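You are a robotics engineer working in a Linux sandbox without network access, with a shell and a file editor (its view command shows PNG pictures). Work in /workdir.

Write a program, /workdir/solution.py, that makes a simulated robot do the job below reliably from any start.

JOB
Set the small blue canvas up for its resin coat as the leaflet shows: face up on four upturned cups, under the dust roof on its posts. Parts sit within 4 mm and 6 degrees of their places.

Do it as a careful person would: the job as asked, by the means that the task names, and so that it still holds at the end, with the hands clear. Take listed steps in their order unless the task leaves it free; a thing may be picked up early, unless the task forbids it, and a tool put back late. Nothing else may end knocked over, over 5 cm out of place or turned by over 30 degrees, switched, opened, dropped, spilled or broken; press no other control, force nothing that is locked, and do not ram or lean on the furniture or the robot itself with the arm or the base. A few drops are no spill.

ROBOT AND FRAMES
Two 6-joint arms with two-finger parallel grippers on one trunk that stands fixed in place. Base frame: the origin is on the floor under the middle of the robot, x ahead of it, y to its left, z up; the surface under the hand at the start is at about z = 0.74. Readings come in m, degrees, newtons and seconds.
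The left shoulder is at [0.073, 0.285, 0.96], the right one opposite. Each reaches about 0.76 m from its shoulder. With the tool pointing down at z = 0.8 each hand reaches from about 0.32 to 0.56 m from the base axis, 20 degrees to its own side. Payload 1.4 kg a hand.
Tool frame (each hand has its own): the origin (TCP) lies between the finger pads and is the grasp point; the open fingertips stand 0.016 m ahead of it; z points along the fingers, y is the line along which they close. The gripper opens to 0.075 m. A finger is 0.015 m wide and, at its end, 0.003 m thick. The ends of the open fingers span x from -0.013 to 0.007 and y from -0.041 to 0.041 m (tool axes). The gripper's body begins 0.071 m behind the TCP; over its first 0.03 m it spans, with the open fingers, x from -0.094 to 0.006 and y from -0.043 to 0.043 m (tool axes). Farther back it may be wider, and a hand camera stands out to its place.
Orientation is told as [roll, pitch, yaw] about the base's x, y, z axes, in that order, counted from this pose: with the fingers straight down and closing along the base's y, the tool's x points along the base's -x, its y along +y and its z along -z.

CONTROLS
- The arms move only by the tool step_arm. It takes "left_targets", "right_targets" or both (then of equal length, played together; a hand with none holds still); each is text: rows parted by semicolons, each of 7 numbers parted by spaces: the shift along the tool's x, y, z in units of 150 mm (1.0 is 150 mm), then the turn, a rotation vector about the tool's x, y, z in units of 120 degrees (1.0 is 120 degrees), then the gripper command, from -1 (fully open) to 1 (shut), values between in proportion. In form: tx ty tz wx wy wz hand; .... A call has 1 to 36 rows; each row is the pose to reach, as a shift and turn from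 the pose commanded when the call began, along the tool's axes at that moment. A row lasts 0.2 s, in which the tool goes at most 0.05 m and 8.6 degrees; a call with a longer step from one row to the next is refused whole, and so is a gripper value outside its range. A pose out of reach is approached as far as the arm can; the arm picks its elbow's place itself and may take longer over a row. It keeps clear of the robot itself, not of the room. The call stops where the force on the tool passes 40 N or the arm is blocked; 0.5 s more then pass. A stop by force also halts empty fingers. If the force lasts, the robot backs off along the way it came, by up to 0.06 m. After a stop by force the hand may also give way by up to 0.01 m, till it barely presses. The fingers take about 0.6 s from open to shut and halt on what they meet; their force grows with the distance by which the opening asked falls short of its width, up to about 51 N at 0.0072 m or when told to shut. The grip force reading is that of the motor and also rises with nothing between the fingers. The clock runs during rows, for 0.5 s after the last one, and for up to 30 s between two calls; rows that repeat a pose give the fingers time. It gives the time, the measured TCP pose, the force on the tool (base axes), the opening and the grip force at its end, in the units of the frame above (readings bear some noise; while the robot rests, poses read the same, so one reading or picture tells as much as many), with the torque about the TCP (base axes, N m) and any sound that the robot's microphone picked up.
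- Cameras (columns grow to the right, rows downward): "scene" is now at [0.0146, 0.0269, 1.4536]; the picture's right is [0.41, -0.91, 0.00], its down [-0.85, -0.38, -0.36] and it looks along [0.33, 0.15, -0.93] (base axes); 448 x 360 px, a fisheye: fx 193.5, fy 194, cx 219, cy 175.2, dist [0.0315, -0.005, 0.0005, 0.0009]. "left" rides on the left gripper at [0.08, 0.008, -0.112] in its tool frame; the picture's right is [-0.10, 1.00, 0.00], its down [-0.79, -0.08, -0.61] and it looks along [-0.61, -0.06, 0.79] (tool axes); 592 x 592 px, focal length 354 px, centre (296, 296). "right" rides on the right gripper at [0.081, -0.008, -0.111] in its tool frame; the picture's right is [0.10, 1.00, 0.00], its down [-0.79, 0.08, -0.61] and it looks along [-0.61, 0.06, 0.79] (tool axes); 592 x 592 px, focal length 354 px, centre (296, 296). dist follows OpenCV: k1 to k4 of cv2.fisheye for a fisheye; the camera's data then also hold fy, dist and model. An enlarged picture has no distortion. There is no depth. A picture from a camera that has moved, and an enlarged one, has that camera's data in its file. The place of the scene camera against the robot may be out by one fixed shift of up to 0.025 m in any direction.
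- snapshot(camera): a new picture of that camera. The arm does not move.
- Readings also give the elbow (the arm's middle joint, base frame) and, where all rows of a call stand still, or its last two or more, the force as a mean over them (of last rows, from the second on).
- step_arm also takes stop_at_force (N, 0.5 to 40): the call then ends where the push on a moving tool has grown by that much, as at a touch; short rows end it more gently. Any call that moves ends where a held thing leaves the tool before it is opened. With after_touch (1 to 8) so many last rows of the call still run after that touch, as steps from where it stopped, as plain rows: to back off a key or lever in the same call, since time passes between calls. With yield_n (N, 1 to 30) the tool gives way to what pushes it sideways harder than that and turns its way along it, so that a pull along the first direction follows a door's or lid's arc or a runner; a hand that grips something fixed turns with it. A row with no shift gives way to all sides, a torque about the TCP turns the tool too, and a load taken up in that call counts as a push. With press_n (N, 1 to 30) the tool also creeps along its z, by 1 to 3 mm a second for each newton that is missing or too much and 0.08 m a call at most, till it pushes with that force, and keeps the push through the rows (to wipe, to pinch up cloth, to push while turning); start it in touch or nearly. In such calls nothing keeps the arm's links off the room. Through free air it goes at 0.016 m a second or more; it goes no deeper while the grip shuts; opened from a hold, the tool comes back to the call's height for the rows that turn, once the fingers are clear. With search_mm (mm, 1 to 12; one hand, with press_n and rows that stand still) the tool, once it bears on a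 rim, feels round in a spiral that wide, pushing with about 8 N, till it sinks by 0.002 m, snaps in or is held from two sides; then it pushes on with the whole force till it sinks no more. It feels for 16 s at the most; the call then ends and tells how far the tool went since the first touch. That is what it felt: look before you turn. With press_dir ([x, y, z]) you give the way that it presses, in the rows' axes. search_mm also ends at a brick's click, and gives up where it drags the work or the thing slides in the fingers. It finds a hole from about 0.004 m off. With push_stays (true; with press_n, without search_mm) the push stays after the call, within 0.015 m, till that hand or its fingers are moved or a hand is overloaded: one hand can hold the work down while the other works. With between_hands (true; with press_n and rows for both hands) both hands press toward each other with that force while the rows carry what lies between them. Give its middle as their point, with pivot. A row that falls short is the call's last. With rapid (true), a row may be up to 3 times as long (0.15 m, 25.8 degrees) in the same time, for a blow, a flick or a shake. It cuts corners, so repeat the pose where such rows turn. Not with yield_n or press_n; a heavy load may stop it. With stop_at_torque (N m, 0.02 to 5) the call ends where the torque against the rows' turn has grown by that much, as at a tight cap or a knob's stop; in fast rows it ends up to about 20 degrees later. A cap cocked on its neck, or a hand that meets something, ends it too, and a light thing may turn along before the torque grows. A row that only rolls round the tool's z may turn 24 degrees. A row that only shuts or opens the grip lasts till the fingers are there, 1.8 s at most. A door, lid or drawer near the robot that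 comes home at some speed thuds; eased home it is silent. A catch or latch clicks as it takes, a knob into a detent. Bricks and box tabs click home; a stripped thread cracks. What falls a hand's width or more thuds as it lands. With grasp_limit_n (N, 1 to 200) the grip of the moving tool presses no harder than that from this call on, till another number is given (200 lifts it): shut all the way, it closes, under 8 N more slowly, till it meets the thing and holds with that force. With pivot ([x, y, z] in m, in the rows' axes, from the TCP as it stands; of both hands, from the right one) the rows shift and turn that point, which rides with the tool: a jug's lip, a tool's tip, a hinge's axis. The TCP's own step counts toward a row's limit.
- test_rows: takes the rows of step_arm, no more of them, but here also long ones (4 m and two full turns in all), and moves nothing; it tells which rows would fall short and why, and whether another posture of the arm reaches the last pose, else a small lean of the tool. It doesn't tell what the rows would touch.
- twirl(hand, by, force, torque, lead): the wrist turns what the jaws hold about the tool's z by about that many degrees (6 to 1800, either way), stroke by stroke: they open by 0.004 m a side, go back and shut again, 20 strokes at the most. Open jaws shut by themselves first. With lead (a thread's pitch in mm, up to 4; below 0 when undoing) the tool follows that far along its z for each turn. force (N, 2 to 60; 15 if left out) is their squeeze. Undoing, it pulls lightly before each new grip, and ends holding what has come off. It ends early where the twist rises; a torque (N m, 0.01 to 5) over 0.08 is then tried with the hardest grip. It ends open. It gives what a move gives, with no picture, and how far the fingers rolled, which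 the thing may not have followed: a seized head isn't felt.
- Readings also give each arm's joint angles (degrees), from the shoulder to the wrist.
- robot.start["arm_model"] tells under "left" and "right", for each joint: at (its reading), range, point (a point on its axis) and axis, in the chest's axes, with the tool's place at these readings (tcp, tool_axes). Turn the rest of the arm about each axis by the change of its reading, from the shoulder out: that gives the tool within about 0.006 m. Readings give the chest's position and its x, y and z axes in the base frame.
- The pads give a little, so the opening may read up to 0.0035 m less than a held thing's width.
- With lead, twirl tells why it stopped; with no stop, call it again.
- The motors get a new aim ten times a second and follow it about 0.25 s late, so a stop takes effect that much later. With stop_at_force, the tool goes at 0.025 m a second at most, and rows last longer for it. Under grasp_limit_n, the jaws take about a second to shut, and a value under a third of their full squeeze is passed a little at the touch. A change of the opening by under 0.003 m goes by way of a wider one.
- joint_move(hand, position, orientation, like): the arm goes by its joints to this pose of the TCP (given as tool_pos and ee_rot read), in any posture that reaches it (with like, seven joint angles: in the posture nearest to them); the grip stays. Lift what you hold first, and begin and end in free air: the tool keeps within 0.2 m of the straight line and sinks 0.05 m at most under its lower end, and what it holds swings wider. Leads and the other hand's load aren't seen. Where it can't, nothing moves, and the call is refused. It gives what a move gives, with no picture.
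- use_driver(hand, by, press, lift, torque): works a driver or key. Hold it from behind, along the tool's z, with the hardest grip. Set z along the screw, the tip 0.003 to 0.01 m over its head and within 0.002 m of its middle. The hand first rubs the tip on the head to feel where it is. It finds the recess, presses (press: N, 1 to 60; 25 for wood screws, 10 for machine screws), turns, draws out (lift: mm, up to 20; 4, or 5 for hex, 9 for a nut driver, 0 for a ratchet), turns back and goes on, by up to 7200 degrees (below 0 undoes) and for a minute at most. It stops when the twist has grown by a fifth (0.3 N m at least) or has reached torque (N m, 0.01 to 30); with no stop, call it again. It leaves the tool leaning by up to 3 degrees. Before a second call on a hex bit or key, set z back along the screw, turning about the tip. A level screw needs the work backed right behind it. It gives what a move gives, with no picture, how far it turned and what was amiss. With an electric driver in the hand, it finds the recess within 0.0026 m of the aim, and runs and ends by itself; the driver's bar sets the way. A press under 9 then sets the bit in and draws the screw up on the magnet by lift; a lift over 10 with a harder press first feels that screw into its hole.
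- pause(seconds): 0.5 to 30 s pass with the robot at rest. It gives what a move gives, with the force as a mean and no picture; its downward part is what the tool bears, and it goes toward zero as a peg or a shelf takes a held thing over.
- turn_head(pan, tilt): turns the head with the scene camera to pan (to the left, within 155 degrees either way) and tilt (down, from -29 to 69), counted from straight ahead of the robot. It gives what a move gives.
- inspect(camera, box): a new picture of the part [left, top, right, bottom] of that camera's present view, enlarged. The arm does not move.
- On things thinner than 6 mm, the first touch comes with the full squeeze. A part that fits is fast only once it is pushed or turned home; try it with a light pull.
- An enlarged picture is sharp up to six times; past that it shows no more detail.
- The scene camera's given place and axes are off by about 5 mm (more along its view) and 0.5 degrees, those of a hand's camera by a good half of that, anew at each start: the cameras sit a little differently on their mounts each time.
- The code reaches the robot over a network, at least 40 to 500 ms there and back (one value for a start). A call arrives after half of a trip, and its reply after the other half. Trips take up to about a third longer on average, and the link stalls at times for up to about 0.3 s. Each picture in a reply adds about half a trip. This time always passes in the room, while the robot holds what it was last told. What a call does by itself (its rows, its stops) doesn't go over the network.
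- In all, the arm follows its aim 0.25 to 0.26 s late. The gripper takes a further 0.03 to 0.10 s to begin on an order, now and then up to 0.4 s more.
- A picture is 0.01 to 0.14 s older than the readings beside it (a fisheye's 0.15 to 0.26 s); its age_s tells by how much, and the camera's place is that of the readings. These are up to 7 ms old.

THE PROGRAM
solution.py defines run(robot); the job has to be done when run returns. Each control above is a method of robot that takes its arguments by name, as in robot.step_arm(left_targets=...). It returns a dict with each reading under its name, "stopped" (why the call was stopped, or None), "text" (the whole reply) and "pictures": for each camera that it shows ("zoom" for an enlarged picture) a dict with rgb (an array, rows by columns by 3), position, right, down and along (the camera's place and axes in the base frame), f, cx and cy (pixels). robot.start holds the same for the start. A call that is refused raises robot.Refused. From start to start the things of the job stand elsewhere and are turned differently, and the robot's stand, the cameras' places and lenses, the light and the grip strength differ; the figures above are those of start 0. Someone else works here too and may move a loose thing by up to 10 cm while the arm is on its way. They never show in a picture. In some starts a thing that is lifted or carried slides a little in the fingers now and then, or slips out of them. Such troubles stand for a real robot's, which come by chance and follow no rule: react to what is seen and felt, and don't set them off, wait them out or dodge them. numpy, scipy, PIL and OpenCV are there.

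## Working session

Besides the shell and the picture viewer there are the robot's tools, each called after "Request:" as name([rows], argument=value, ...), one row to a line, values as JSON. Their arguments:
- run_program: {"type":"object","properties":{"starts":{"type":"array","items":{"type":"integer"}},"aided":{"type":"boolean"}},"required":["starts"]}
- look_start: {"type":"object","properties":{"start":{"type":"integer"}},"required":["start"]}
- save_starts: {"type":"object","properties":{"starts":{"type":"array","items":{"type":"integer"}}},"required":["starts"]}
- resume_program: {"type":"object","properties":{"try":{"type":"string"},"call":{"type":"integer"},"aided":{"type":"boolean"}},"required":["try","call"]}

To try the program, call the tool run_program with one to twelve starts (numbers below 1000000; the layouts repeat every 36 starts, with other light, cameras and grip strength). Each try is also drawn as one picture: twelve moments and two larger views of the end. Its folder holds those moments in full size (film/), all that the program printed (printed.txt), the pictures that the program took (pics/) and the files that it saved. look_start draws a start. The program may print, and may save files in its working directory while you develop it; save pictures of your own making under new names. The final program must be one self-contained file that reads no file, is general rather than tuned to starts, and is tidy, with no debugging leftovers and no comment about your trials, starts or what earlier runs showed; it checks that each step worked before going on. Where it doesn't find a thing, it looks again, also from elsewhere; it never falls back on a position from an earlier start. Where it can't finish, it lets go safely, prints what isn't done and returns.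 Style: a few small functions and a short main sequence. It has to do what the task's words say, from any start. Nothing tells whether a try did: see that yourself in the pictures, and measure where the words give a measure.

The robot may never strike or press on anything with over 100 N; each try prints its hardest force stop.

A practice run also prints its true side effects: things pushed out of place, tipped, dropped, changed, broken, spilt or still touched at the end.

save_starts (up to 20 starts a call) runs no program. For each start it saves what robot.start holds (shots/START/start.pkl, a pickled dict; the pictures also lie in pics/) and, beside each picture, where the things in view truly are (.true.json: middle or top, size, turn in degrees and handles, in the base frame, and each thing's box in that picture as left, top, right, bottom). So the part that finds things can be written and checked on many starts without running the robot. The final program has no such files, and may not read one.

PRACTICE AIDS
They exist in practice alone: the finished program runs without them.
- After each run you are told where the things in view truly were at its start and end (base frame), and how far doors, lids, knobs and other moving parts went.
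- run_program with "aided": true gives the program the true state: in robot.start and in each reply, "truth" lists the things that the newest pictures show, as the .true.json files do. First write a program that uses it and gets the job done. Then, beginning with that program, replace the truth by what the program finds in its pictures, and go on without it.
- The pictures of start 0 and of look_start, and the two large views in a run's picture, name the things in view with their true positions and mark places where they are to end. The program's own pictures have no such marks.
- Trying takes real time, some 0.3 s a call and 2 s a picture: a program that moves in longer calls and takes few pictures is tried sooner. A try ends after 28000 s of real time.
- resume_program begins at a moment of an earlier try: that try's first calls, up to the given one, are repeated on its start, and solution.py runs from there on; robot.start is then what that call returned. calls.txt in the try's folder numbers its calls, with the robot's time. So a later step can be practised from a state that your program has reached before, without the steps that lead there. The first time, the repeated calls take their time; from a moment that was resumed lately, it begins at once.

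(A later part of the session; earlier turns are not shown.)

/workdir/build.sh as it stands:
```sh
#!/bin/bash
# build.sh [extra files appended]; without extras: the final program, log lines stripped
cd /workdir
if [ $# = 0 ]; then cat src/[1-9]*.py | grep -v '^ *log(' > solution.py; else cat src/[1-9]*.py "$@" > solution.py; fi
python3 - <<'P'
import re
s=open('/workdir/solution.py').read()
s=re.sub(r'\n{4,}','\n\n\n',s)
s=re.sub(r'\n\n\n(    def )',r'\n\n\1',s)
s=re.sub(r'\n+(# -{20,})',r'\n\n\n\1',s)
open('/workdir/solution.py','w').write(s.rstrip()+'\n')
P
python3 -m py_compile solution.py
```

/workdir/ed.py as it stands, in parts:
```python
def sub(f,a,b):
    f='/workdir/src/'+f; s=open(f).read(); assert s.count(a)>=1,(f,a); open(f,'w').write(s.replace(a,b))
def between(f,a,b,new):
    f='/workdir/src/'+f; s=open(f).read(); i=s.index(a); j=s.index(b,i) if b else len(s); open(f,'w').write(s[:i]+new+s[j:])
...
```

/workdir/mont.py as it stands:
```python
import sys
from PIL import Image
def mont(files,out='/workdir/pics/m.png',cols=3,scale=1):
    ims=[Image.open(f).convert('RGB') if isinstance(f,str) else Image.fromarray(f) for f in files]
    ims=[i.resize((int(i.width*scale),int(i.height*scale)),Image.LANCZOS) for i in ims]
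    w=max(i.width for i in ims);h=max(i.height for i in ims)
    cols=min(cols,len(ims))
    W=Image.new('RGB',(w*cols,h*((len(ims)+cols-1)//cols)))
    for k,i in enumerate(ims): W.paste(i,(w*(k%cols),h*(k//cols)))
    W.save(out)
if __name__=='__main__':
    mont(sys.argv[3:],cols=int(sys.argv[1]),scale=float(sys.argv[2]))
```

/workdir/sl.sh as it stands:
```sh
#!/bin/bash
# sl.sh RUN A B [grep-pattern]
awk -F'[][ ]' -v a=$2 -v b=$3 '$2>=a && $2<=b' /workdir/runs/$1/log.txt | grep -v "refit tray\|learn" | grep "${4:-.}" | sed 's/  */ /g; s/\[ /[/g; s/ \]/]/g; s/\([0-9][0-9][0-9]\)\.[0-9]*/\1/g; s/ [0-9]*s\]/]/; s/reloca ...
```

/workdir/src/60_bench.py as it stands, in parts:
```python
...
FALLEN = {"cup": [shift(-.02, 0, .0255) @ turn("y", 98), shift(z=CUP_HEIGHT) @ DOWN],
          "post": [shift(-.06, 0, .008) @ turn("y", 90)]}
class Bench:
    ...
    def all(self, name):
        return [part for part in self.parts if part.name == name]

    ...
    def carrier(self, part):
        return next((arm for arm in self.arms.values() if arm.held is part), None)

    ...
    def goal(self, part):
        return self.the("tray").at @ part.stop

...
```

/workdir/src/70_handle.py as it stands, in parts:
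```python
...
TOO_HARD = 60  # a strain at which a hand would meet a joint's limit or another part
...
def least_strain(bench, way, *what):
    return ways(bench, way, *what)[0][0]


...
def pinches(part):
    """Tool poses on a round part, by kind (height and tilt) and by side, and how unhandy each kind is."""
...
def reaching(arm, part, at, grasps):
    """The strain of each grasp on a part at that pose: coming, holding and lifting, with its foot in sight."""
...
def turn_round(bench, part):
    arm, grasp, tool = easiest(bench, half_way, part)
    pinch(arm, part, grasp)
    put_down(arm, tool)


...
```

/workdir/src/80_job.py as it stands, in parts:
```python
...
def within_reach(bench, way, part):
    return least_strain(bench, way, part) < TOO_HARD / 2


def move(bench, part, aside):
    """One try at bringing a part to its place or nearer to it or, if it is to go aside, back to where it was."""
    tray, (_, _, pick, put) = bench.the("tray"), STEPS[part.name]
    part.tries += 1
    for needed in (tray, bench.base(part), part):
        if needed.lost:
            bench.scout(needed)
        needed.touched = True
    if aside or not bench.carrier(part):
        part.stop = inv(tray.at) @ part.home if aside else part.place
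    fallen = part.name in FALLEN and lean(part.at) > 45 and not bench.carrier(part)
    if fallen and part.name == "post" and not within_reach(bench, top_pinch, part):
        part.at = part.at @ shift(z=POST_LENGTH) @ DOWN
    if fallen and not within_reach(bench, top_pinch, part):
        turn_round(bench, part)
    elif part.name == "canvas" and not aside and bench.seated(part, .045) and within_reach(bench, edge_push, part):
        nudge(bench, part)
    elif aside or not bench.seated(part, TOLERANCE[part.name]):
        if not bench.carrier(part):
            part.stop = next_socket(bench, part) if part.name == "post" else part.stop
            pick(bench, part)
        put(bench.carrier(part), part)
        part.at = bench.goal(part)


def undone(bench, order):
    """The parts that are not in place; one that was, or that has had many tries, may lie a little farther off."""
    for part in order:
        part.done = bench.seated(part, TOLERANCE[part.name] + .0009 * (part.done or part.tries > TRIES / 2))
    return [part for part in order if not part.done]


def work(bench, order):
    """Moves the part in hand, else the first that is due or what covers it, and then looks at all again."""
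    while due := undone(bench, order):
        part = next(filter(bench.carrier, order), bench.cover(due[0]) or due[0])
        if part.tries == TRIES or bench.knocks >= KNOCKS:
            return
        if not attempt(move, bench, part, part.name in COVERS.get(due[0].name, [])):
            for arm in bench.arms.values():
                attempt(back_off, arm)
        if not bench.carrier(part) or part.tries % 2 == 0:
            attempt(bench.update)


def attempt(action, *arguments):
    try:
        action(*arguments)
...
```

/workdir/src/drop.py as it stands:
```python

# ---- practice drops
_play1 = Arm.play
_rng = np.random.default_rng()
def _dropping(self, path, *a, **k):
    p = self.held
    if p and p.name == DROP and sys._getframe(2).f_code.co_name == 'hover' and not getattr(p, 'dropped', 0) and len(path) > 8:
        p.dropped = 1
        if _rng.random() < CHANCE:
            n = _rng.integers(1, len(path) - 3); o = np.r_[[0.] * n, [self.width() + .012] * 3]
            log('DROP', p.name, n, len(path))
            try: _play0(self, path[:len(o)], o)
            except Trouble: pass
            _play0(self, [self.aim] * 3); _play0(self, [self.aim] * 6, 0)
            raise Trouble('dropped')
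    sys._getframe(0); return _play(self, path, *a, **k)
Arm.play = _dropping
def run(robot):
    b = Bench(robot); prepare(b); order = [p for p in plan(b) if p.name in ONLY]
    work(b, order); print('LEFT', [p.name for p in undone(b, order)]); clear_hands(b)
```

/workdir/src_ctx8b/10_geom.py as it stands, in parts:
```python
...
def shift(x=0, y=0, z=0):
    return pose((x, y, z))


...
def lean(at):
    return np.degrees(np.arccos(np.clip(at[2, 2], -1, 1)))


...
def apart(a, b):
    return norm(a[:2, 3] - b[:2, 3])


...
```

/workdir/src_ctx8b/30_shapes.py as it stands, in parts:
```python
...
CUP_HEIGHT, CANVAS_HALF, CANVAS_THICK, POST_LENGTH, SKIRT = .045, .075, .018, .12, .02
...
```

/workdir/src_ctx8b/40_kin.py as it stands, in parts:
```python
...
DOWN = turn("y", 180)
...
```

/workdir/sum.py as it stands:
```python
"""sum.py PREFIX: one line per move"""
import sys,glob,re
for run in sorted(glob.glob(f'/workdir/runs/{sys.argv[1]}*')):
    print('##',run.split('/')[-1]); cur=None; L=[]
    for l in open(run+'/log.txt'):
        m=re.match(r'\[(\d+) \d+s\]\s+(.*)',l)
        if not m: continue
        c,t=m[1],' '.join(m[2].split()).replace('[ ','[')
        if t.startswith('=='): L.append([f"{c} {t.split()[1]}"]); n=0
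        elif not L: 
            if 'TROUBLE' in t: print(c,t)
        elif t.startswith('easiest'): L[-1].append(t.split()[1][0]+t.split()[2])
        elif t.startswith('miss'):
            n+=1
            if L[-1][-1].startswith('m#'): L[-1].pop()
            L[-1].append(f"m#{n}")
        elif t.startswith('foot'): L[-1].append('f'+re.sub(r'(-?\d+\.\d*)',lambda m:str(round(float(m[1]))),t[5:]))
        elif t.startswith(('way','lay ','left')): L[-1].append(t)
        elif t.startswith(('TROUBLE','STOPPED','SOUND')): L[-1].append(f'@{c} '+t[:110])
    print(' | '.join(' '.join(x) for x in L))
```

```bash
cd /workdir; python3 sum.py 046 | cut -c1-700; grep -E "==|DROP|take/|put_down" runs/046_start127/log.txt | cut -c1-190 | head -30
```

```text
## 046_start119
41 cup r26.1 m#2 | 76 cup r1.1 m#1 | 104 cup r1.1 @114 TROUBLE dropped | 134 cup r1.2 m#1 | 162 cup r0.7 m#1
## 046_start120
41 cup r1.3 @51 TROUBLE dropped | 69 cup r1.4 m#1 | 97 cup r0.9 m#1 | 125 cup r1.1 @135 TROUBLE dropped | 149 cup r0.9 m#1 | 177 cup r0.7 m#1
## 046_start124
31 cup r1.1 m#1 | 63 cup r0.9 @71 SOUND ['heard: thud'] @73 TROUBLE dropped | 93 cup r0.9 m#1 | 121 cup r0.7 @125 TROUBLE the cup is not where it was | 139 cup r0.7 @149 TROUBLE dropped | 169 cup r0.7 m#1 | 197 cup r0.7 m#1
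## 046_start125
41 cup r1.5 @51 TROUBLE dropped | 75 cup l1.4 m#1 | 103 cup r1.2 @111 SOUND ['heard: thud'] @113 TROUBLE dropped | 137 cup r35.8 @143 TROUBLE the fingers missed the cup | 167 cup r14.5 | 189 cup r28.4 m#2 | 220 cup r1.6 @230 TROUBLE dropped | 244 cup r0.9 m#1 | 272 cup r1.5 @280 SOUND ['heard: thud'] @282 TROUBLE dropped | 302 cup r0.7 m#1
## 046_start126
41 cup l1.2 m#1 | 73 cup r1.2 @75 TROUBLE the cup is not where it was | 95 cup r1.2 @105 TROUBLE dropped | 125 cup r1.2 m#1 | 153 cup r1.2 @163 TROUBLE dropped | 183 cup r5.4 | 205 cup r15.9 m#2 | 236 cup r1.2 @246 TROUBLE dropped | 266 cup r1.5 m#1
## 046_start127
41 cup r1.6 @51 TROUBLE dropped | 75 cup r32.4 @81 TROUBLE the fingers missed the cup | 97 cup r31.6 | 125 cup r15.7 | 149 cup r14.6 | 173 cup r14.6 | 197 cup r14.7 | 221 cup r14.6 | 245 cup r14.6 | 269 cup r14.6
[41 96s] == cup [ 371.6 -543.2  740. ] yaw -0.0 lean 0.0 -> [538.3 -60.6 744. ] yaw 90.3 lean 0.0
[48 115s] DROP cup 11 19
[75 137s] == cup [ 515.3 -297.7  765.5] yaw 131.5 lean 98.6 -> [538.6 -60.4 744. ] yaw 66.3 lean 0.0
[97 185s] == cup [ 505.2 -311.7  765.5] yaw 125.7 lean 98.6 -> [548.4 -94.  744. ] yaw 85.2 lean 0.0
[125 239s] == cup [ 382.2 -416.5  759.3] yaw -123.8 lean 96.6 -> [548.8 -94.5 744. ] yaw 85.2 lean 0.0
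[149 287s] == cup [ 375.4 -407.2  766.7] yaw -122.6 lean 98.0 -> [548.8 -94.5 744. ] yaw 85.2 lean 0.0
[173 335s] == cup [ 375.8 -411.7  767.7] yaw -123.8 lean 97.9 -> [548.8 -94.5 744. ] yaw 85.2 lean 0.0
[197 383s] == cup [ 380.6 -395.   766.9] yaw -123.5 lean 97.9 -> [548.8 -94.5 744. ] yaw 85.2 lean 0.0
[221 430s] == cup [ 363.9 -405.4  766.3] yaw -120.2 lean 98.0 -> [548.8 -94.5 744. ] yaw 85.2 lean 0.0
[245 478s] == cup [ 366.2 -406.3  765.4] yaw -123.7 lean 97.9 -> [548.8 -94.5 744. ] yaw 85.2 lean 0.0
[269 525s] == cup [ 366.6 -405.5  766.5] yaw -123.8 lean 98.2 -> [548.8 -94.5 744. ] yaw 85.2 lean 0.0
```

View /workdir/runs/046_start127/film.png

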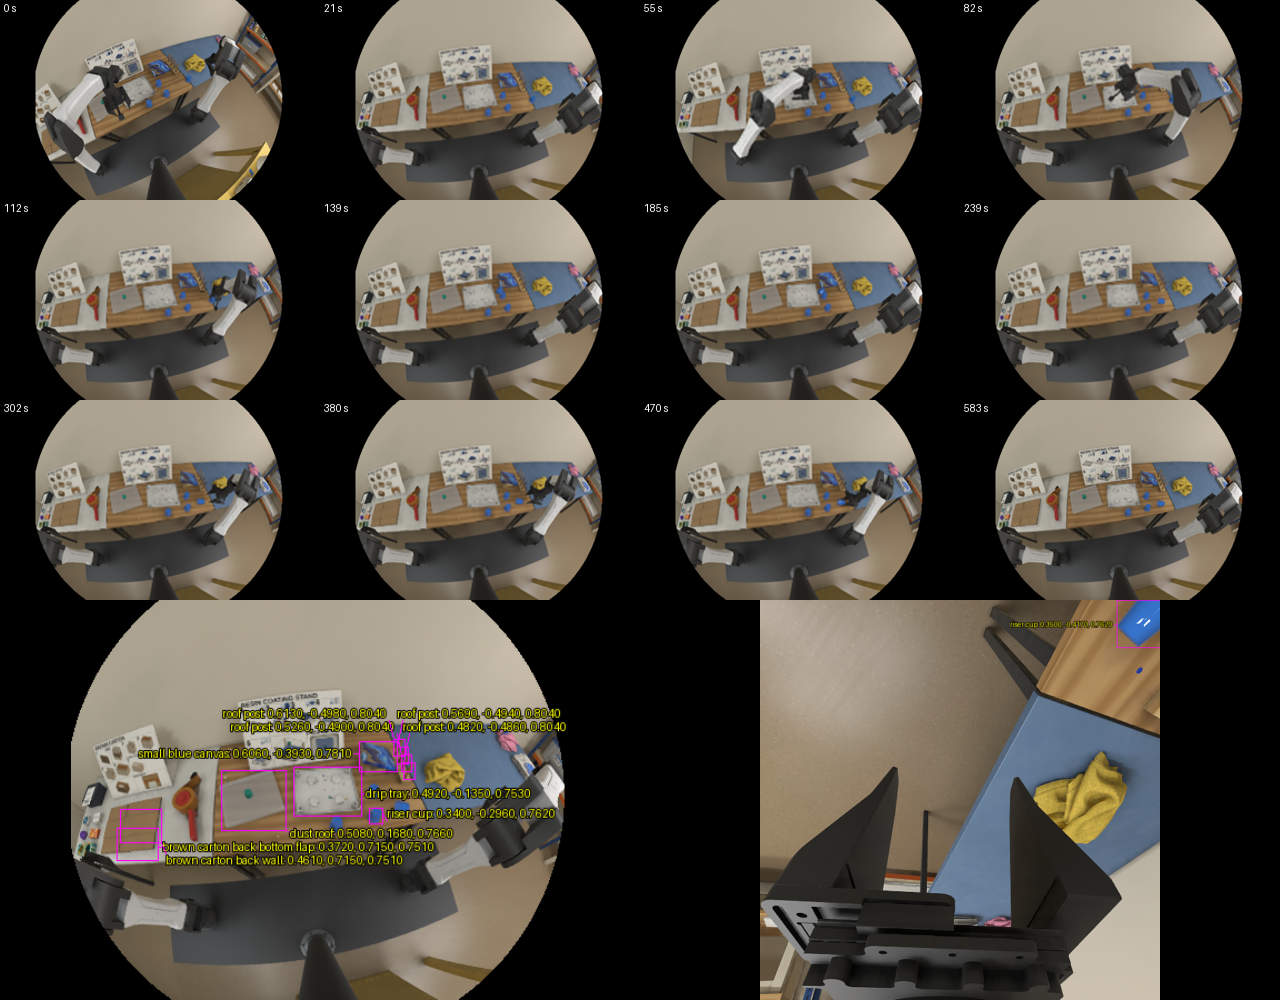

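```bash
cd /workdir && ./sl.sh 046_start127 75 84 | cut -c1-200; ./sl.sh 046_start125 137 144 | cut -c1-200
```

```text
[75] fit42 rr cup sh 0.43 n 21 [498 -282 784] yaw 80.4 lean 172 d [-0.4 -0.3 -0.1] T [497, -275, 762] 48.0 98 E [0.2 0.4 0.6]
[75] == cup [515 -297 765] yaw 131 lean 98.6 -> [538 -60.4 744] yaw 66.3 lean 0.0
[75] easiest right 32.4
[76] travel/_dropping r n17 [480 -218 816] lag [-3. -2.1 4.2] q [25 59 60 76 -46 -73] w 70.0 g 0.1 F [-6.6, -4.4, 0.1]
[77] fit43 pinch/register cup sh 0.92 n 55 [514 -296 766] yaw 131 lean 98.6 d [-0.4 1.3 1.4] T [497, -275, 762] 48.0 98 E [0.3 0.9 1.5]
[78] glide/_dropping r n13 [487 -244 785] lag [-0. 0.2 0.9] q [22 59 67 66 -48 -69] w 70.0 g 0.0 F [0.1, -0.4, 0.4]
[79] fit44 pinch/register cup sh 0.90 n 54 [514 -298 765] yaw 131 lean 98.6 d [-0.4 -0.9 -0.] T [497, -275, 762] 48.0 98 E [0.3 -1.2 0.1]
[80] glide/_dropping r n18 [496 -263 773] lag [5.7 2.6 9.6] q [20 58 71 59 -49 -65] w 69.9 g 0.1 F [-2.4, 0.0, 3.0]
[81] grip/_dropping r n8 [487 -268 777] lag [-3. -1.9 13.5] q [20 58 71 61 -50 -64] w 33.7 g 8.5 F [-2.6, 0.4, 4.4]
[81] TROUBLE the fingers missed the cup
[83] grip/_dropping r n4 [491 -266 773] lag [0.6 -0.1 8.9] q [20 59 71 60 -50 -65] w 63.5 g 0.1 F [-1.2, -1.3, 0.7]
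[84] glide/_dropping r n12 [485 -228 796] lag [0.3 1. -1.6] q [24 60 63 71 -47 -71] w 64.2 g 0.1 F [1.5, 1.2, -0.4]
[137] fit83 rr cup sh 0.90 n 43 [226 -197 740] yaw -0.0 lean 0.0 d [-3. 3.6 0.] T [235, -218, 762] -23.0 0 E [-0.2 -0.8 0.5]
[137] == cup [256 -217 765] yaw -160 lean 97.4 -> [314 134 744] yaw 121 lean 0.0
[137] easiest right 35.8
[138] travel/_dropping r n18 [266 -235 828] lag [-2.5 -2.7 2.9] q [9 37 107 65 9 16] w 70.1 g 0.0 F [-4.4, -1.1, 1.6]
[139] fit84 pinch/register cup sh 0.90 n 45 [254 -232 765] yaw -161 lean 97.3 d [-1.7 -15.4 0.1] T [235, -218, 762] -23.0 0 E [7. -43. 0.8]
[140] glide/_dropping r n14 [237 -232 805] lag [-7.8 -1.5 11.5] q [8 38 115 59 8 17] w 70.0 g 0.0 F [-1.3, 0.1, 4.6]
[141] fit85 pinch/register cup sh 0.98 n 47 [256 -218 765] yaw -161 lean 97.1 d [0.1 -1.1 -0.1] T [235, -218, 762] -23.0 0 E [8.9 -28.6 0.7]
[142] glide/_dropping r n18 [214 -230 788] lag [-13.5 -0.6 18.8] q [8 41 120 54 10 17] w 70.2 g 0.2 F [1.1, -0.6, 4.8]
[143] grip/_dropping r n8 [210 -233 791] lag [-17.5 -4.3 21.7] q [8 41 120 55 9 17] w 21.6 g 6.3 F [-1.4, -0.3, 7.6]
[143] TROUBLE the fingers missed the cup
```

```bash
cd /workdir && python3 - <<'E'
import sys; sys.path.insert(0,'/workdir')
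from ed import *
sub(J,'''def move(bench, part, aside):''','''def fallen(bench, part):
    return part.name in FALLEN and lean(part.at) > 45 and not bench.carrier(part)


def hemmed_in(bench, part):
    """Whether a fallen part, off its place, lies so close to others that no hand gets at it cleanly."""
    return fallen(bench, part) and apart(part.at, bench.goal(part)) > .07 and all(
        reaching(arm, part, part.at, pinches(part)[0]).min() > 12 for arm in bench.arms.values())


def needs_turning(bench, part):
    """Whether a fallen part is much easier to stand up once it has been laid otherwise."""
    direct = least_strain(bench, top_pinch, part)
    return direct >= TOO_HARD or direct > max(TOO_HARD / 2, 2 * least_strain(bench, half_way, part) + 12)


def move(bench, part, aside):''')
between(J,'    fallen = part.name in FALLEN','        turn_round(','''    if fallen(bench, part) and part.name == "post" and not within_reach(bench, top_pinch, part):
        part.at = part.at @ shift(z=POST_LENGTH) @ DOWN
    if fallen(bench, part) and needs_turning(bench, part):
''')
sub(J,'''def work(bench, order):''','''def defer(bench, order):
    """Lets a part that is hemmed in change turns and places with the next of its kind."""
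    for first, second in itertools.islice(itertools.pairwise(undone(bench, order)), 1):
        if first.name == second.name and hemmed_in(bench, first) and not hemmed_in(bench, second):
            i, j = order.index(first), order.index(second)
            order[i], order[j], first.place, second.place = second, first, second.place, first.place
            first.stop = first.place


def work(bench, order):''')
sub(J,'''            attempt(bench.update)


def attempt''','''            attempt(bench.update)
            defer(bench, order)


def attempt''')
E
cat > /tmp/c.py <<'E'
DROP, CHANCE, ONLY = 'post', .6, ['cup', 'canvas', 'post', 'roof']
E
./build.sh src/dev.py src/drop.py /tmp/c.py
```

```text
(no output)
```

Request:
run_program(starts=[128,129,130,131,144,145], aided=true)

```text
start 128: the program ran to its end; ended at 1612 s after 806 calls; force stops 0; side effects: none; picture: runs/047_start128/film.png
truly, at the start (base frame, m): drip tray middle [0.454, -0.035, 0.753], turned -98.0 degrees; riser cup middle [0.347, -0.239, 0.762], turned -98.0 degrees; riser cup middle [0.322, -0.334, 0.762], turned 171.0 degrees; riser cup middle [0.34, -0.432, 0.762], turned 103.0 degrees; riser cup middle [0.28, -0.141, 0.762], turned 131.0 degrees; small blue canvas middle [0.52, -0.31, 0.784], turned -100.0 degrees; roof post middle [0.41, -0.433, 0.804], turned -90.0 degrees; roof post middle [0.454, -0.433, 0.804], turned -90.0 degrees; roof post middle [0.498, -0.433, 0.804], turned -90.0 degrees; roof post middle [0.542, -0.433, 0.804], turned -90.0 degrees; dust roof middle [0.412, 0.247, 0.766], turned 170.0 degrees; yellow t-shirt middle [0.443, -0.681, 0.766], its own corners (two of the hem, then the upper outer ends) [[0.461, -0.689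, 0.741], [0.427, -0.631, 0.741], [0.405, -0.594, 0.745], [0.509, -0.754, 0.741]], the middle of its top edge [0.442, -0.566, 0.741], 24% lying open; post holder middle [0.476, -0.433, 0.753], turned -90.0 degrees; canvas block middle [0.52, -0.31, 0.757], turned -100.0 degrees; coating leaflet middle [0.69, 0.005, 0.873], turned -90.0 degrees
truly, at the end (base frame, m): drip tray middle [0.453, -0.036, 0.753], turned -99.0 degrees; riser cup middle [0.397, -0.078, 0.766], turned -144.0 degrees; small blue canvas middle [0.453, -0.035, 0.798], turned -98.0 degrees; roof post middle [0.397, -0.239, 0.746], turned 166.0 degrees; roof post middle [0.554, 0.055, 0.804], turned -39.0 degrees; roof post middle [0.386, 0.081, 0.804], turned -32.0 degrees; dust roof middle [0.412, 0.247, 0.766], turned 170.0 degrees; brown carton right bottom flap middle [0.326, 0.73, 0.744], turned to -0.0 degrees (shut 90.0, open 0.0); brown carton back bottom flap middle [0.322, 0.765, 0.751], turned to 0.0 degrees (shut 90.0, open 0.0); yellow t-shirt middle [0.443, -0.681, 0.766], its own corners (two of the hem, then the upper outer ends) [[0.461, -0.689, 0.741], [0.427, -0.631, 0.741], [0.405, -0.594, 0.745], [0.509, -0.754, 0.741]], the middle of its top edge [0.442, -0.566, 0.741], 24% lying open; red tape gun middle [0.445, 0.489, 0.769], turned 10.0 degrees; brown carton right wall middle [0.411, 0.73, 0.744], turned to 2.0 degrees (shut 90.0, open 0.0); post holder middle [0.471, -0.429, 0.753], turned -90.0 degrees; brown carton back wall middle [0.411, 0.765, 0.751], turned to 178.0 degrees (shut 90.0, open 0.0)
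truly, parts that move: brown carton back bottom flap turns from 90 (shut) to 0 (open) degrees: 0 at the start, 0 to 0 on the way, 0 at the end; brown carton back wall turns from 90 (shut) to 0 (open) degrees: 178 at the start, 178 to 178 on the way, 178 at the end; brown carton right bottom flap turns from 90 (shut) to 0 (open) degrees: -0 at the start, -0 to -0 on the way, -0 at the end; brown carton right wall turns from 90 (shut) to 0 (open) degrees: 2 at the start, 2 to 2 on the way, 2 at the end
Trouble: dropped
Trouble: the post is not to be found
Trouble: the post is not where it was
Trouble: a post does not enter its socket
Trouble: dropped
Trouble: the post is not to be found
Trouble: the post is not to be found
Trouble: the post is not to be found
Trouble: the post is not to be found
Trouble: the post is not where it was
Trouble: the post is not to be found
Trouble: the post is not where it was
Trouble: the post is not to be found
Trouble: the post is not to be found
LEFT ['post', 'post', 'roof']

start 129: the program ran to its end; ended at 890 s after 500 calls; force stops 0; side effects: none; picture: runs/047_start129/film.png
truly, at the start (base frame, m): drip tray middle [0.364, 0.026, 0.753], turned -87.0 degrees; riser cup middle [0.311, -0.266, 0.762], turned -4.0 degrees; riser cup middle [0.227, -0.21, 0.762], turned -132.0 degrees; riser cup middle [0.232, -0.375, 0.762], turned -19.0 degrees; riser cup middle [0.358, -0.185, 0.762], turned -78.0 degrees; small blue canvas middle [0.522, -0.208, 0.784], turned -81.0 degrees; roof post middle [0.366, -0.341, 0.804], turned -92.0 degrees; roof post middle [0.41, -0.343, 0.804], turned -92.0 degrees; roof post middle [0.454, -0.344, 0.804], turned -92.0 degrees; roof post middle [0.498, -0.346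, 0.804], turned -92.0 degrees; dust roof middle [0.344, 0.31, 0.766], turned 87.0 degrees; post holder middle [0.432, -0.343, 0.753], turned -92.0 degrees; canvas block middle [0.522, -0.208, 0.757], turned -81.0 degrees; coating leaflet middle [0.6, 0.124, 0.873], turned -92.0 degrees; yellow t-shirt middle [0.393, -0.581, 0.766], its own corners (two of the hem, then the upper outer ends) [[0.411, -0.589, 0.741], [0.377, -0.531, 0.741], [0.355, -0.494, 0.745], [0.459, -0.654, 0.741]], the middle of its top edge [0.392, -0.466, 0.741], 24% lying open
truly, at the end (base frame, m): drip tray middle [0.364, 0.026, 0.753], turned -88.0 degrees; riser cup middle [0.312, 0.075, 0.766], turned 23.0 degrees; riser cup middle [0.315, -0.026, 0.766], turned -69.0 degrees; small blue canvas middle [0.364, 0.027, 0.798], turned -178.0 degrees; roof post middle [0.445, 0.135, 0.804], turned -9.0 degrees; roof post middle [0.275, 0.128, 0.804], turned -15.0 degrees; roof post middle [0.282, -0.082, 0.804], turned -145.0 degrees; roof post middle [0.453, -0.075, 0.804], turned -51.0 degrees; dust roof middle [0.364, 0.026, 0.87], turned 92.0 degrees; yellow t-shirt middle [0.393, -0.581, 0.766], its own corners (two of the hem, then the upper outer ends) [[0.411, -0.589, 0.741], [0.377, -0.531, 0.741], [0.355, -0.494, 0.745], [0.459, -0.654, 0.741]], the middle of its top edge [0.392, -0.466, 0.741], 24% lying open; red tape gun middle [0.395, 0.589, 0.769], turned 10.0 degrees; post holder middle [0.43, -0.343, 0.753], turned -92.0 degrees; brown carton back bottom flap middle [0.273, 0.865, 0.751], turned to 0.0 degrees (shut 90.0, open 0.0)
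truly, parts that move: brown carton back bottom flap turns from 90 (shut) to 0 (open) degrees: 0 at the start, 0 to 0 on the way, 0 at the end; brown carton right bottom flap turns from 90 (shut) to 0 (open) degrees: -0 at the start, -0 to -0 on the way, -0 at the end; brown carton right wall turns from 90 (shut) to 0 (open) degrees: 2 at the start, 2 to 2 on the way, 2 at the end
Trouble: dropped
Trouble: a post does not enter its socket
LEFT []

start 130: the program ran to its end; ended at 1952 s after 856 calls; force stops 0; side effects: none; picture: runs/047_start130/film.png
truly, at the start (base frame, m): drip tray middle [0.501, -0.098, 0.753], turned -88.0 degrees; riser cup middle [0.32, -0.13, 0.762], turned 69.0 degrees; riser cup middle [0.33, -0.215, 0.762], turned 57.0 degrees; riser cup middle [0.373, -0.469, 0.762], turned -111.0 degrees; riser cup middle [0.366, -0.356, 0.762], turned 108.0 degrees; small blue canvas middle [0.506, -0.348, 0.784], turned -85.0 degrees; roof post middle [0.483, -0.486, 0.804], turned -93.0 degrees; roof post middle [0.527, -0.488, 0.804], turned -93.0 degrees; roof post middle [0.571, -0.49, 0.804], turned -93.0 degrees; roof post middle [0.615, -0.492, 0.804], turned -93.0 degrees; dust roof middle [0.467, 0.173, 0.766], turned -86.0 degrees; yellow t-shirt middle [0.493, -0.731, 0.766], its own corners (two of the hem, then the upper outer ends) [[0.511, -0.739, 0.741], [0.477, -0.68, 0.741], [0.455, -0.644, 0.745], [0.559, -0.804, 0.741]], the middle of its top edge [0.493, -0.616, 0.741], 24% lying open; canvas block middle [0.506, -0.348, 0.757], turned -85.0 degrees; post holder middle [0.549, -0.489, 0.753], turned -93.0 degrees
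truly, at the end (base frame, m): drip tray middle [0.504, -0.098, 0.753], turned -88.0 degrees; riser cup middle [0.457, -0.15, 0.766], turned 61.0 degrees; small blue canvas middle [0.505, -0.096, 0.798], turned 3.0 degrees; roof post middle [0.621, -0.311, 0.746], turned -77.0 degrees; roof post middle [0.593, -0.2, 0.804], turned -99.0 degrees; roof post middle [0.594, -0.321, 0.757], turned 31.0 degrees; dust roof middle [0.467, 0.173, 0.766], turned -86.0 degrees; brown carton back bottom flap middle [0.372, 0.715, 0.751], turned to 0.0 degrees (shut 90.0, open 0.0)
truly, parts that move: brown carton back bottom flap turns from 90 (shut) to 0 (open) degrees: 0 at the start, 0 to 0 on the way, 0 at the end; brown carton right bottom flap turns from 90 (shut) to 0 (open) degrees: -0 at the start, -0 to -0 on the way, -0 at the end; brown carton right wall turns from 90 (shut) to 0 (open) degrees: 2 at the start, 2 to 2 on the way, 2 at the end; brown carton back wall turns from 90 (shut) to 0 (open) degrees: 178 at the start, 178 to 178 on the way, 178 at the end; brown carton back top flap turns from 90 (shut) to 0 (open) degrees: 0 at the start, 0 to 0 on the way, 0 at the end; brown carton right top flap turns from 90 (shut) to 0 (open) degrees: -0 at the start, -0 to -0 on the way, -0 at the end; brown carton front bottom flap turns from 90 (shut) to 0 (open) degrees: 0 at the start, 0 to 0 on the way, 0 at the end; brown carton left bottom flap turns from 90 (shut) to 0 (open) degrees: 0 at the start, 0 to 0 on the way, 0 at the end
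Trouble: dropped
Trouble: the post is not where it was
Trouble: the post is not where it was
Trouble: the post is not where it was
Trouble: the post is not to be found
Trouble: the post is not to be found
Trouble: dropped
Trouble: the post is not to be found
Trouble: no arm gets at the post
Trouble: dropped
Trouble: the post has slid in the fingers
Trouble: dropped
Trouble: the post is not where it was
Trouble: the post is not where it was
Trouble: the post is not where it was
Trouble: the post is not where it was
Trouble: the post is not where it was
Trouble: the left arm cannot reach there
Trouble: the post is not where it was
Trouble: the post is not where it was
Trouble: the post is not where it was
LEFT ['post', 'post', 'roof']

start 131: the program ran to its end; ended at 1595 s after 857 calls; force stops 3, the hardest at 40 N; side effects: none; picture: runs/047_start131/film.png
truly, at the start (base frame, m): drip tray middle [0.481, -0.01, 0.753], turned -95.0 degrees; riser cup middle [0.346, -0.273, 0.762], turned 104.0 degrees; riser cup middle [0.321, -0.124, 0.762], turned 89.0 degrees; riser cup middle [0.393, -0.357, 0.762], turned -8.0 degrees; riser cup middle [0.431, -0.211, 0.762], turned -38.0 degrees; small blue canvas middle [0.556, -0.245, 0.784], turned -90.0 degrees; roof post middle [0.502, -0.385, 0.804], turned -87.0 degrees; roof post middle [0.546, -0.383, 0.804], turned -87.0 degrees; roof post middle [0.59, -0.381, 0.804], turned -87.0 degrees; roof post middle [0.633, -0.379, 0.804], turned -87.0 degrees; dust roof middle [0.449, 0.267, 0.766], turned -93.0 degrees; yellow t-shirt middle [0.493, -0.631, 0.766], its own corners (two of the hem, then the upper outer ends) [[0.511, -0.639, 0.741], [0.477, -0.581, 0.741], [0.455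, -0.544, 0.745], [0.559, -0.704, 0.741]], the middle of its top edge [0.492, -0.516, 0.741], 24% lying open; post holder middle [0.568, -0.382, 0.753], turned -87.0 degrees
truly, at the end (base frame, m): drip tray middle [0.487, 0.001, 0.753], turned -92.0 degrees; riser cup middle [0.436, -0.049, 0.766], turned 138.0 degrees; riser cup middle [0.44, 0.051, 0.766], turned 110.0 degrees; small blue canvas middle [0.488, -0.001, 0.798], turned -92.0 degrees; roof post middle [0.576, 0.103, 0.804], turned -53.0 degrees; roof post middle [0.517, -0.093, 0.75], turned 97.0 degrees; roof post middle [0.406, 0.108, 0.804], turned 153.0 degrees; roof post middle [0.628, -0.288, 0.746], turned -173.0 degrees; dust roof middle [0.449, 0.273, 0.766], turned -92.0 degrees; yellow t-shirt middle [0.493, -0.631, 0.766], its own corners (two of the hem, then the upper outer ends) [[0.511, -0.639, 0.741], [0.477, -0.581, 0.741], [0.455, -0.544, 0.745], [0.559, -0.704, 0.741]], the middle of its top edge [0.492, -0.516, 0.741], 24% lying open
truly, parts that move: brown carton right bottom flap turns from 90 (shut) to 0 (open) degrees: -0 at the start, -0 to -0 on the way, -0 at the end; brown carton back bottom flap turns from 90 (shut) to 0 (open) degrees: 0 at the start, 0 to 0 on the way, 0 at the end
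Trouble: dropped
Trouble: the post does not come over its place
Trouble: a post does not enter its socket
Trouble: dropped
Trouble: dropped
Trouble: dropped
Trouble: the post is not where it was
Trouble: the right arm stopped: stopped in row 3 (right hand): the force on the tool passed its limit at 40 N (the readings are from after the stop); the commanded pose is now the measured one
Trouble: the fingers missed the post
Trouble: the right arm stopped: stopped in row 4 (right hand): the force on the tool passed its limit at 40 N (the readings are from after the stop); the commanded pose is now the measured one
Trouble: the fingers missed the post
Trouble: the right arm stopped: stopped in row 5 (right hand): the force on the tool passed its limit at 40 N (the readings are from after the stop); the commanded pose is now the measured one
LEFT ['post', 'post', 'roof']

start 144: the program ran to its end; ended at 1357 s after 703 calls; force stops 0; side effects: none; picture: runs/047_start144/film.png
truly, at the start (base frame, m): drip tray middle [0.41, 0.006, 0.753], turned -89.0 degrees; riser cup middle [0.324, -0.191, 0.762], turned 137.0 degrees; riser cup middle [0.315, -0.303, 0.762], turned -92.0 degrees; riser cup middle [0.263, -0.378, 0.762], turned -162.0 degrees; riser cup middle [0.342, -0.423, 0.762], turned -107.0 degrees; small blue canvas middle [0.471, -0.265, 0.784], turned -90.0 degrees; roof post middle [0.41, -0.383, 0.804], turned -90.0 degrees; roof post middle [0.454, -0.383, 0.804], turned -90.0 degrees; roof post middle [0.498, -0.383, 0.804], turned -90.0 degrees; roof post middle [0.542, -0.383, 0.804], turned -90.0 degrees; dust roof middle [0.394, 0.288, 0.766], turned 80.0 degrees; post holder middle [0.476, -0.383, 0.753], turned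 -90.0 degrees; yellow t-shirt middle [0.443, -0.631, 0.766], its own corners (two of the hem, then the upper outer ends) [[0.461, -0.639, 0.741], [0.427, -0.58, 0.741], [0.405, -0.544, 0.745], [0.509, -0.704, 0.741]], the middle of its top edge [0.443, -0.516, 0.741], 24% lying open; coating leaflet middle [0.657, 0.048, 0.873], turned -85.0 degrees
truly, at the end (base frame, m): drip tray middle [0.41, 0.005, 0.753], turned -89.0 degrees; small blue canvas middle [0.41, 0.005, 0.798], turned -90.0 degrees; roof post middle [0.347, -0.255, 0.746], turned -157.0 degrees; roof post middle [0.492, 0.112, 0.804], turned -10.0 degrees; roof post middle [0.323, 0.108, 0.804], turned -16.0 degrees; roof post middle [0.582, -0.268, 0.746], turned -21.0 degrees; dust roof middle [0.394, 0.288, 0.766], turned 80.0 degrees; yellow t-shirt middle [0.443, -0.631, 0.766], its own corners (two of the hem, then the upper outer ends) [[0.461, -0.639, 0.741], [0.427, -0.58, 0.741], [0.405, -0.544, 0.745], [0.509, -0.704, 0.741]], the middle of its top edge [0.443, -0.516, 0.741], 24% lying open; red tape gun middle [0.445, 0.539, 0.769], turned 10.0 degrees; brown carton right bottom flap middle [0.326, 0.78, 0.744], turned to -0.0 degrees (shut 90.0, open 0.0); brown carton back bottom flap middle [0.322, 0.815, 0.751], turned to 0.0 degrees (shut 90.0, open 0.0); post holder middle [0.467, -0.38, 0.753], turned -90.0 degrees
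truly, parts that move: brown carton back bottom flap turns from 90 (shut) to 0 (open) degrees: 0 at the start, 0 to 0 on the way, 0 at the end; brown carton right bottom flap turns from 90 (shut) to 0 (open) degrees: -0 at the start, -0 to -0 on the way, -0 at the end; brown carton right wall turns from 90 (shut) to 0 (open) degrees: 2 at the start, 2 to 2 on the way, 2 at the end
Trouble: dropped
Trouble: the post is not to be found
Trouble: dropped
Trouble: the post is not to be found
Trouble: the post is not to be found
Trouble: the post is not to be found
Trouble: the post is not to be found
Trouble: the post is not where it was
Trouble: the post is not where it was
Trouble: the post is not where it was
Trouble: the post is not where it was
Trouble: the post is not where it was
LEFT ['post', 'post', 'roof']

start 145: the program ran to its end; ended at 1339 s after 636 calls; force stops 1, the hardest at 40 N; side effects: none; picture: runs/047_start145/film.png
truly, at the start (base frame, m): drip tray middle [0.519, -0.25, 0.753], turned 91.0 degrees; riser cup middle [0.356, -0.571, 0.762], turned 128.0 degrees; riser cup middle [0.339, -0.41, 0.762], turned 28.0 degrees; riser cup middle [0.352, -0.171, 0.762], turned -71.0 degrees; small blue canvas middle [0.578, -0.454, 0.784], turned -96.0 degrees; roof post middle [0.445, -0.592, 0.804], turned -87.0 degrees; roof post middle [0.489, -0.589, 0.804], turned -87.0 degrees; roof post middle [0.533, -0.587, 0.804], turned -87.0 degrees; roof post middle [0.577, -0.584, 0.804], turned -87.0 degrees; dust roof middle [0.46, 0.043, 0.766], turned -173.0 degrees; post holder middle [0.511, -0.588, 0.753], turned -87.0 degrees; yellow t-shirt middle [0.493, -0.831, 0.766], its own corners (two of the hem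, then the upper outer ends) [[0.511, -0.839, 0.741], [0.477, -0.781, 0.741], [0.455, -0.744, 0.745], [0.559, -0.904, 0.741]], the middle of its top edge [0.492, -0.716, 0.741], 24% lying open
truly, at the end (base frame, m): drip tray middle [0.518, -0.249, 0.753], turned 91.0 degrees; riser cup middle [0.471, -0.301, 0.766], turned 52.0 degrees; small blue canvas middle [0.518, -0.248, 0.798], turned -88.0 degrees; roof post middle [0.666, -0.405, 0.746], turned -106.0 degrees; roof post middle [0.676, -0.42, 0.746], turned 74.0 degrees; roof post middle [0.53, -0.586, 0.804], turned -87.0 degrees; roof post middle [0.574, -0.584, 0.804], turned -87.0 degrees; dust roof middle [0.46, 0.043, 0.766], turned -173.0 degrees; brown carton back bottom flap middle [0.372, 0.615, 0.751], turned to 0.0 degrees (shut 90.0, open 0.0); brown carton right bottom flap middle [0.376, 0.58, 0.744], turned to -0.0 degrees (shut 90.0, open 0.0); brown carton front bottom flap middle [0.372, 0.765, 0.742], turned to 0.0 degrees (shut 90.0, open 0.0); brown carton right wall middle [0.461, 0.58, 0.744], turned to 2.0 degrees (shut 90.0, open 0.0); brown carton back wall middle [0.461, 0.615, 0.751], turned to 178.0 degrees (shut 90.0, open 0.0); brown carton left bottom flap middle [0.376, 0.8, 0.748], turned to 0.0 degrees (shut 90.0, open 0.0)
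truly, parts that move: brown carton back bottom flap turns from 90 (shut) to 0 (open) degrees: 0 at the start, 0 to 0 on the way, 0 at the end; brown carton front bottom flap turns from 90 (shut) to 0 (open) degrees: 0 at the start, 0 to 0 on the way, 0 at the end; brown carton back wall turns from 90 (shut) to 0 (open) degrees: 178 at the start, 178 to 178 on the way, 178 at the end; brown carton left bottom flap turns from 90 (shut) to 0 (open) degrees: 0 at the start, 0 to 0 on the way, 0 at the end; brown carton right bottom flap turns from 90 (shut) to 0 (open) degrees: -0 at the start, -0 to -0 on the way, -0 at the end; brown carton right wall turns from 90 (shut) to 0 (open) degrees: 2 at the start, 2 to 2 on the way, 2 at the end; brown carton right top flap turns from 90 (shut) to 0 (open) degrees: -0 at the start, -0 to -0 on the way, -0 at the end; brown carton back top flap turns from 90 (shut) to 0 (open) degrees: 0 at the start, 0 to 0 on the way, 0 at the end
Trouble: dropped
Trouble: the post is not to be found
Trouble: the post is not to be found
Trouble: the post is not to be found
Trouble: the post is not to be found
Trouble: the post is not to be found
Trouble: dropped
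Trouble: the post is not where it was
Trouble: the post is not to be found
Trouble: the post is not to be found
Trouble: the fingers missed the post
Trouble: the fingers missed the post
Trouble: the right arm stopped: stopped in row 7 (right hand): the force on the tool passed its limit at 40 N (the readings are from after the stop); the commanded pose is now the measured one
Trouble: the fingers missed the post
Trouble: the post is not where it was
Trouble: the post is not to be found
LEFT ['post', 'post', 'post', 'post', 'roof']
```

```bash
cd /workdir; for r in 128 130 131 144 145; do echo $r; grep -E "pinch/register post" runs/047_start$r/log.txt | tr -s ' ' | cut -c1-175 | head -7; done
```

```text
128
[250 519s] fit171 pinch/register post sh 0.40 n 52 [ 695.2 -231.6 759.9] yaw 90.8 lean 92.3 d [13.4 11.3 11.2] T [542, -433, 804] -91.0 0 E [145. 126.4 -46.5]
[647 1275s] fit566 pinch/register post sh 0.25 n 33 [ 704.6 -236.7 762.4] yaw 86.2 lean 91.5 d [14.8 10.3 14.5] T [594, -332, 769] -111.0 66 E [96.8 19.5 -8.2]
[712 1417s] fit631 pinch/register post sh 0.27 n 36 [ 701.7 -232.1 760.5] yaw 87.6 lean 91.4 d [13.2 10. 12.6] T [594, -332, 769] -111.0 66 E [ 95.5 24. -10. ]
130
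[248 542s] fit161 pinch/register post sh 0.36 n 58 [407.4 516.7 735. ] yaw 62.4 lean 88.8 d [-16.4 -3.6 -12.7] T [621, -313, 746] -75.0 90 E [-256.1 756.6 -9.8]
[271 597s] fit179 pinch/register post sh 0.24 n 39 [421.5 522.9 748.3] yaw 62.0 lean 89.6 d [-1.8 1.8 0.7] T [621, -313, 746] -75.0 90 E [-242.4 763. 2.7]
[294 650s] fit197 pinch/register post sh 0.07 n 12 [380. 425.8 747.4] yaw -111.8 lean 89.5 d [ 0.5 -0.1 -0.2] T [621, -313, 746] -75.0 90 E [-233.6 774.7 1.9]
[398 902s] fit288 pinch/register post sh 0.97 n 155 [595.7 -18.7 813.9] yaw -90.0 lean 93.6 d [ 5.3 2.8 -4.2] T [579, -101, 813] 0.0 90 E [ 2. 2.5 -2.8]
[400 906s] fit289 pinch/register post sh 0.96 n 153 [588.5 -23.5 818.2] yaw -87.7 lean 93.5 d [-1.9 -2. 0.1] T [579, -101, 813] 0.0 90 E [-2.7 -2.2 1.6]
[519 1174s] fit391 pinch/register post sh 0.63 n 69 [ 580.6 -280.5 749.9] yaw -44.9 lean 90.2 d [ 1.1 -3.3 2.2] T [621, -312, 746] -75.0 90 E [-97.1 54. 3.6]
[521 1178s] fit392 pinch/register post sh 0.57 n 63 [ 582.8 -280.5 752.4] yaw -44.0 lean 91.1 d [ 3.3 -3.3 4.8] T [621, -312, 746] -75.0 90 E [-95.4 53.5 5.2]
131
[466 906s] fit361 pinch/register post sh 0.94 n 151 [501.7 137.8 810.4] yaw -94.2 lean 89.3 d [ 0. 5.9 -2.4] T [502, 52, 813] -5.0 90 E [ 0.8 6.6 -1.8]
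[468 909s] fit362 pinch/register post sh 0.74 n 118 [501.5 130.8 815.7] yaw -94.4 lean 89.8 d [-0.2 -1.1 2.8] T [502, 52, 813] -5.0 90 E [ 0.4 -0.4 2.9]
[607 1190s] fit464 pinch/register post sh 0.04 n 6 [ 598.1 -195.5 745.7] yaw -89.9 lean 89.8 d [-14.1 0.1 -1.8] T [628, -288, 746] -173.0 90 E [-24. 132.5 -0.1]
[627 1224s] fit478 pinch/register post sh 0.86 n 64 [563.7 -70.6 747.6] yaw 10.1 lean 89.7 d [ 1.7 0.3 -4.5] T [510, -101, 750] 100.0 90 E [ 0.2 -0.1 -2.1]
[629 1228s] fit479 pinch/register post sh 0.79 n 66 [561.5 -69.9 754.5] yaw 10.1 lean 90.6 d [-0.4 0.9 2.3] T [511, -99, 750] 101.0 90 E [-1.9 3.5 3.8]
[653 1263s] fit498 pinch/register post sh 0.93 n 71 [446.7 -86.1 748.7] yaw 10.6 lean 90.1 d [ 0.5 2.2 -3.1] T [512, -97, 750] 101.0 90 E [-1.7 2.3 -1.4]
[655 1266s] fit499 pinch/register post sh 0.91 n 73 [446.2 -88.9 752.2] yaw 10.4 lean 89.8 d [ 0. -0.6 0.3] T [512, -97, 750] 101.0 90 E [-2.2 -0.6 2.4]
144
[585 1160s] fit479 pinch/register post sh 0.40 n 62 [ 604.4 -193.9 744.9] yaw -112.5 lean 86.8 d [-3.8 -5.6 -1.2] T [582, -268, 746] -21.0 90 E [-3.7 -3.2 2.2]
[611 1206s] fit500 pinch/register post sh 0.36 n 54 [ 605.5 -189.3 744. ] yaw -112.3 lean 86.6 d [-2.3 -1.1 -2. ] T [582, -268, 746] -21.0 90 E [-2.4 1.4 1.6]
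[637 1251s] fit521 pinch/register post sh 0.44 n 64 [ 604.4 -191.1 744.2] yaw -112.1 lean 86.7 d [-3.3 -2.7 -1.9] T [582, -268, 746] -21.0 90 E [-3.4 -0.4 1.7]
[663 1296s] fit542 pinch/register post sh 0.38 n 56 [ 604.4 -193.4 745.2] yaw -112.4 lean 86.7 d [-3.4 -4.6 -0.9] T [582, -268, 746] -21.0 90 E [-3.7 -2.6 2.7]
[685 1332s] fit559 pinch/register post sh 0.37 n 55 [ 606.5 -189.4 744. ] yaw -112.7 lean 86.4 d [-2.1 -0.7 -2.1] T [582, -268, 746] -21.0 90 E [-1.9 1.5 1.7]
145
[382 824s] fit309 pinch/register post sh 0.48 n 42 [ 608.2 -366.5 749.2] yaw 165.3 lean 90.1 d [3.3 3.3 0.7] T [660, -396, 746] -106.0 90 E [-0.1 1.7 3.2]
[472 1030s] fit400 pinch/register post sh 0.54 n 51 [ 721.8 -397.1 752.4] yaw 166.0 lean 90.2 d [1.1 1.3 4.2] T [660, -396, 746] -106.0 90 E [-2.6 1. 6.2]
[474 1034s] fit401 pinch/register post sh 0.51 n 47 [ 720.9 -401.2 746.1] yaw 164.9 lean 89.4 d [ 0.1 -2.8 -2.1] T [660, -396, 746] -106.0 90 E [-3.3 -2.2 0.7]
[502 1087s] fit422 pinch/register post sh 0.54 n 14 [ 620.4 -377.1 754.1] yaw 164.5 lean 90.0 d [20.1 -3.3 5.6] T [667, -394, 746] -105.0 90 E [ 4.6 -11.6 8.2]
[504 1091s] fit423 pinch/register post sh 0.63 n 19 [ 603.3 -375.4 747.8] yaw 164.2 lean 90.7 d [ 3. -1.7 -0.8] T [667, -394, 746] -105.0 90 E [-12.6 -10.2 1.1]
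[532 1145s] fit444 pinch/register post sh 0.58 n 44 [ 731.3 -404.9 746.5] yaw 163.3 lean 89.7 d [-1. 3.6 -1.7] T [677, -415, 746] 74.0 90 E [-9.4 15. 0.8]
[534 1149s] fit445 pinch/register post sh 0.51 n 39 [ 733.2 -408.6 751.4] yaw 163.9 lean 90.5 d [ 0.9 -0.1 3.1] T [677, -415, 746] 74.0 90 E [-7.6 10.8 4.8]
```

```bash
cd /workdir && grep -E "fit4[67][0-9] " runs/047_start144/log.txt | tr -s ' ' | cut -c1-170 | tail -12; python3 mont.py 3 .8 runs/047_start144/fit479.jpg runs/047_start145/fit400.jpg runs/047_start131/fit479.jpg runs/047_start144/fit47[3-8].jpg
```

```text
[574 1120s] fit468 relocate/refit post sh 0.34 n 55 [342.2 74.7 807. ] yaw -0.0 lean 0.0 d [ 2.3 -0.3 0. ] T [323, 108, 804] -16.0 0 E [ 15.8 -55.1 63. ]
[575 1120s] fit469 relocate/refit post sh 0.33 n 52 [ 320.5 -192.9 744. ] yaw -0.0 lean 0.0 d [ 0.1 -0.4 0. ] T [347, -255, 746] -157.0 90 E [-29.9 40.4 58. ]
[576 1120s] fit470 relocate/refit post sh 0.77 n 123 [ 327.2 -180.8 751.2] yaw -65.4 lean 93.6 d [ 2. -4. 3.2] T [347, -255, 746] -157.0 90 E [ 1.7 -2. 1.5]
[577 1120s] fit471 relocate/refit post sh 0.53 n 77 [ 427.6 -402.9 745.6] yaw 1.2 lean 87.9 d [-2.1 -0.5 -2.4] T [347, -255, 746] -157.0 90 E [ 137.1 -168.4 1.8]
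[577 1120s] fit472 attempt/update post sh 0.14 n 19 [ 552.7 -224.3 744. ] yaw 120.0 lean 0.0 d [ 3.1 -0.7 0. ] T [582, -268, 746] -21.0 90 E [-32.8 21.9 58. ]
[578 1120s] fit473 relocate/refit post sh 0.09 n 12 [ 553.3 -222.3 744. ] yaw 120.0 lean 0.0 d [3.8 1.3 0. ] T [582, -268, 746] -21.0 90 E [-32.1 24. 58. ]
[579 1120s] fit474 relocate/refit post sh 0.13 n 20 [ 493. -224.6 744. ] yaw 120.0 lean 0.0 d [-56.5 -1.1 0. ] T [582, -268, 746] -21.0 90 E [-92.4 21.6 58. ]
[580 1120s] fit475 relocate/refit post sh 0.36 n 58 [342.3 74.7 807. ] yaw -0.0 lean 0.0 d [ 2.3 -0.3 0. ] T [323, 108, 804] -16.0 0 E [ 15.8 -55.1 63. ]
[581 1120s] fit476 relocate/refit post sh 0.32 n 46 [ 470. -310.9 744. ] yaw -0.0 lean 0.0 d [ 0.4 -0.4 0. ] T [582, -268, 746] -21.0 90 E [-115.4 -64.7 58. ]
[582 1120s] fit477 relocate/refit post sh 0.45 n 72 [ 592.9 -148.2 747.7] yaw -92.9 lean 89.6 d [ 2.1 -0.4 -0.3] T [582, -268, 746] -21.0 90 E [ 4.4 38.1 2.1]
[583 1120s] fit478 relocate/refit post sh 0.72 n 116 [ 608.2 -188.3 746. ] yaw -113.6 lean 86.7 d [-5.6 2.6 -2. ] T [582, -268, 746] -21.0 90 E [-1. 2.9 3.5]
[585 1160s] fit479 pinch/register post sh 0.40 n 62 [ 604.4 -193.9 744.9] yaw -112.5 lean 86.8 d [-3.8 -5.6 -1.2] T [582, -268, 746] -21.0 90 E [-3.7 -3.2 2.2]
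```

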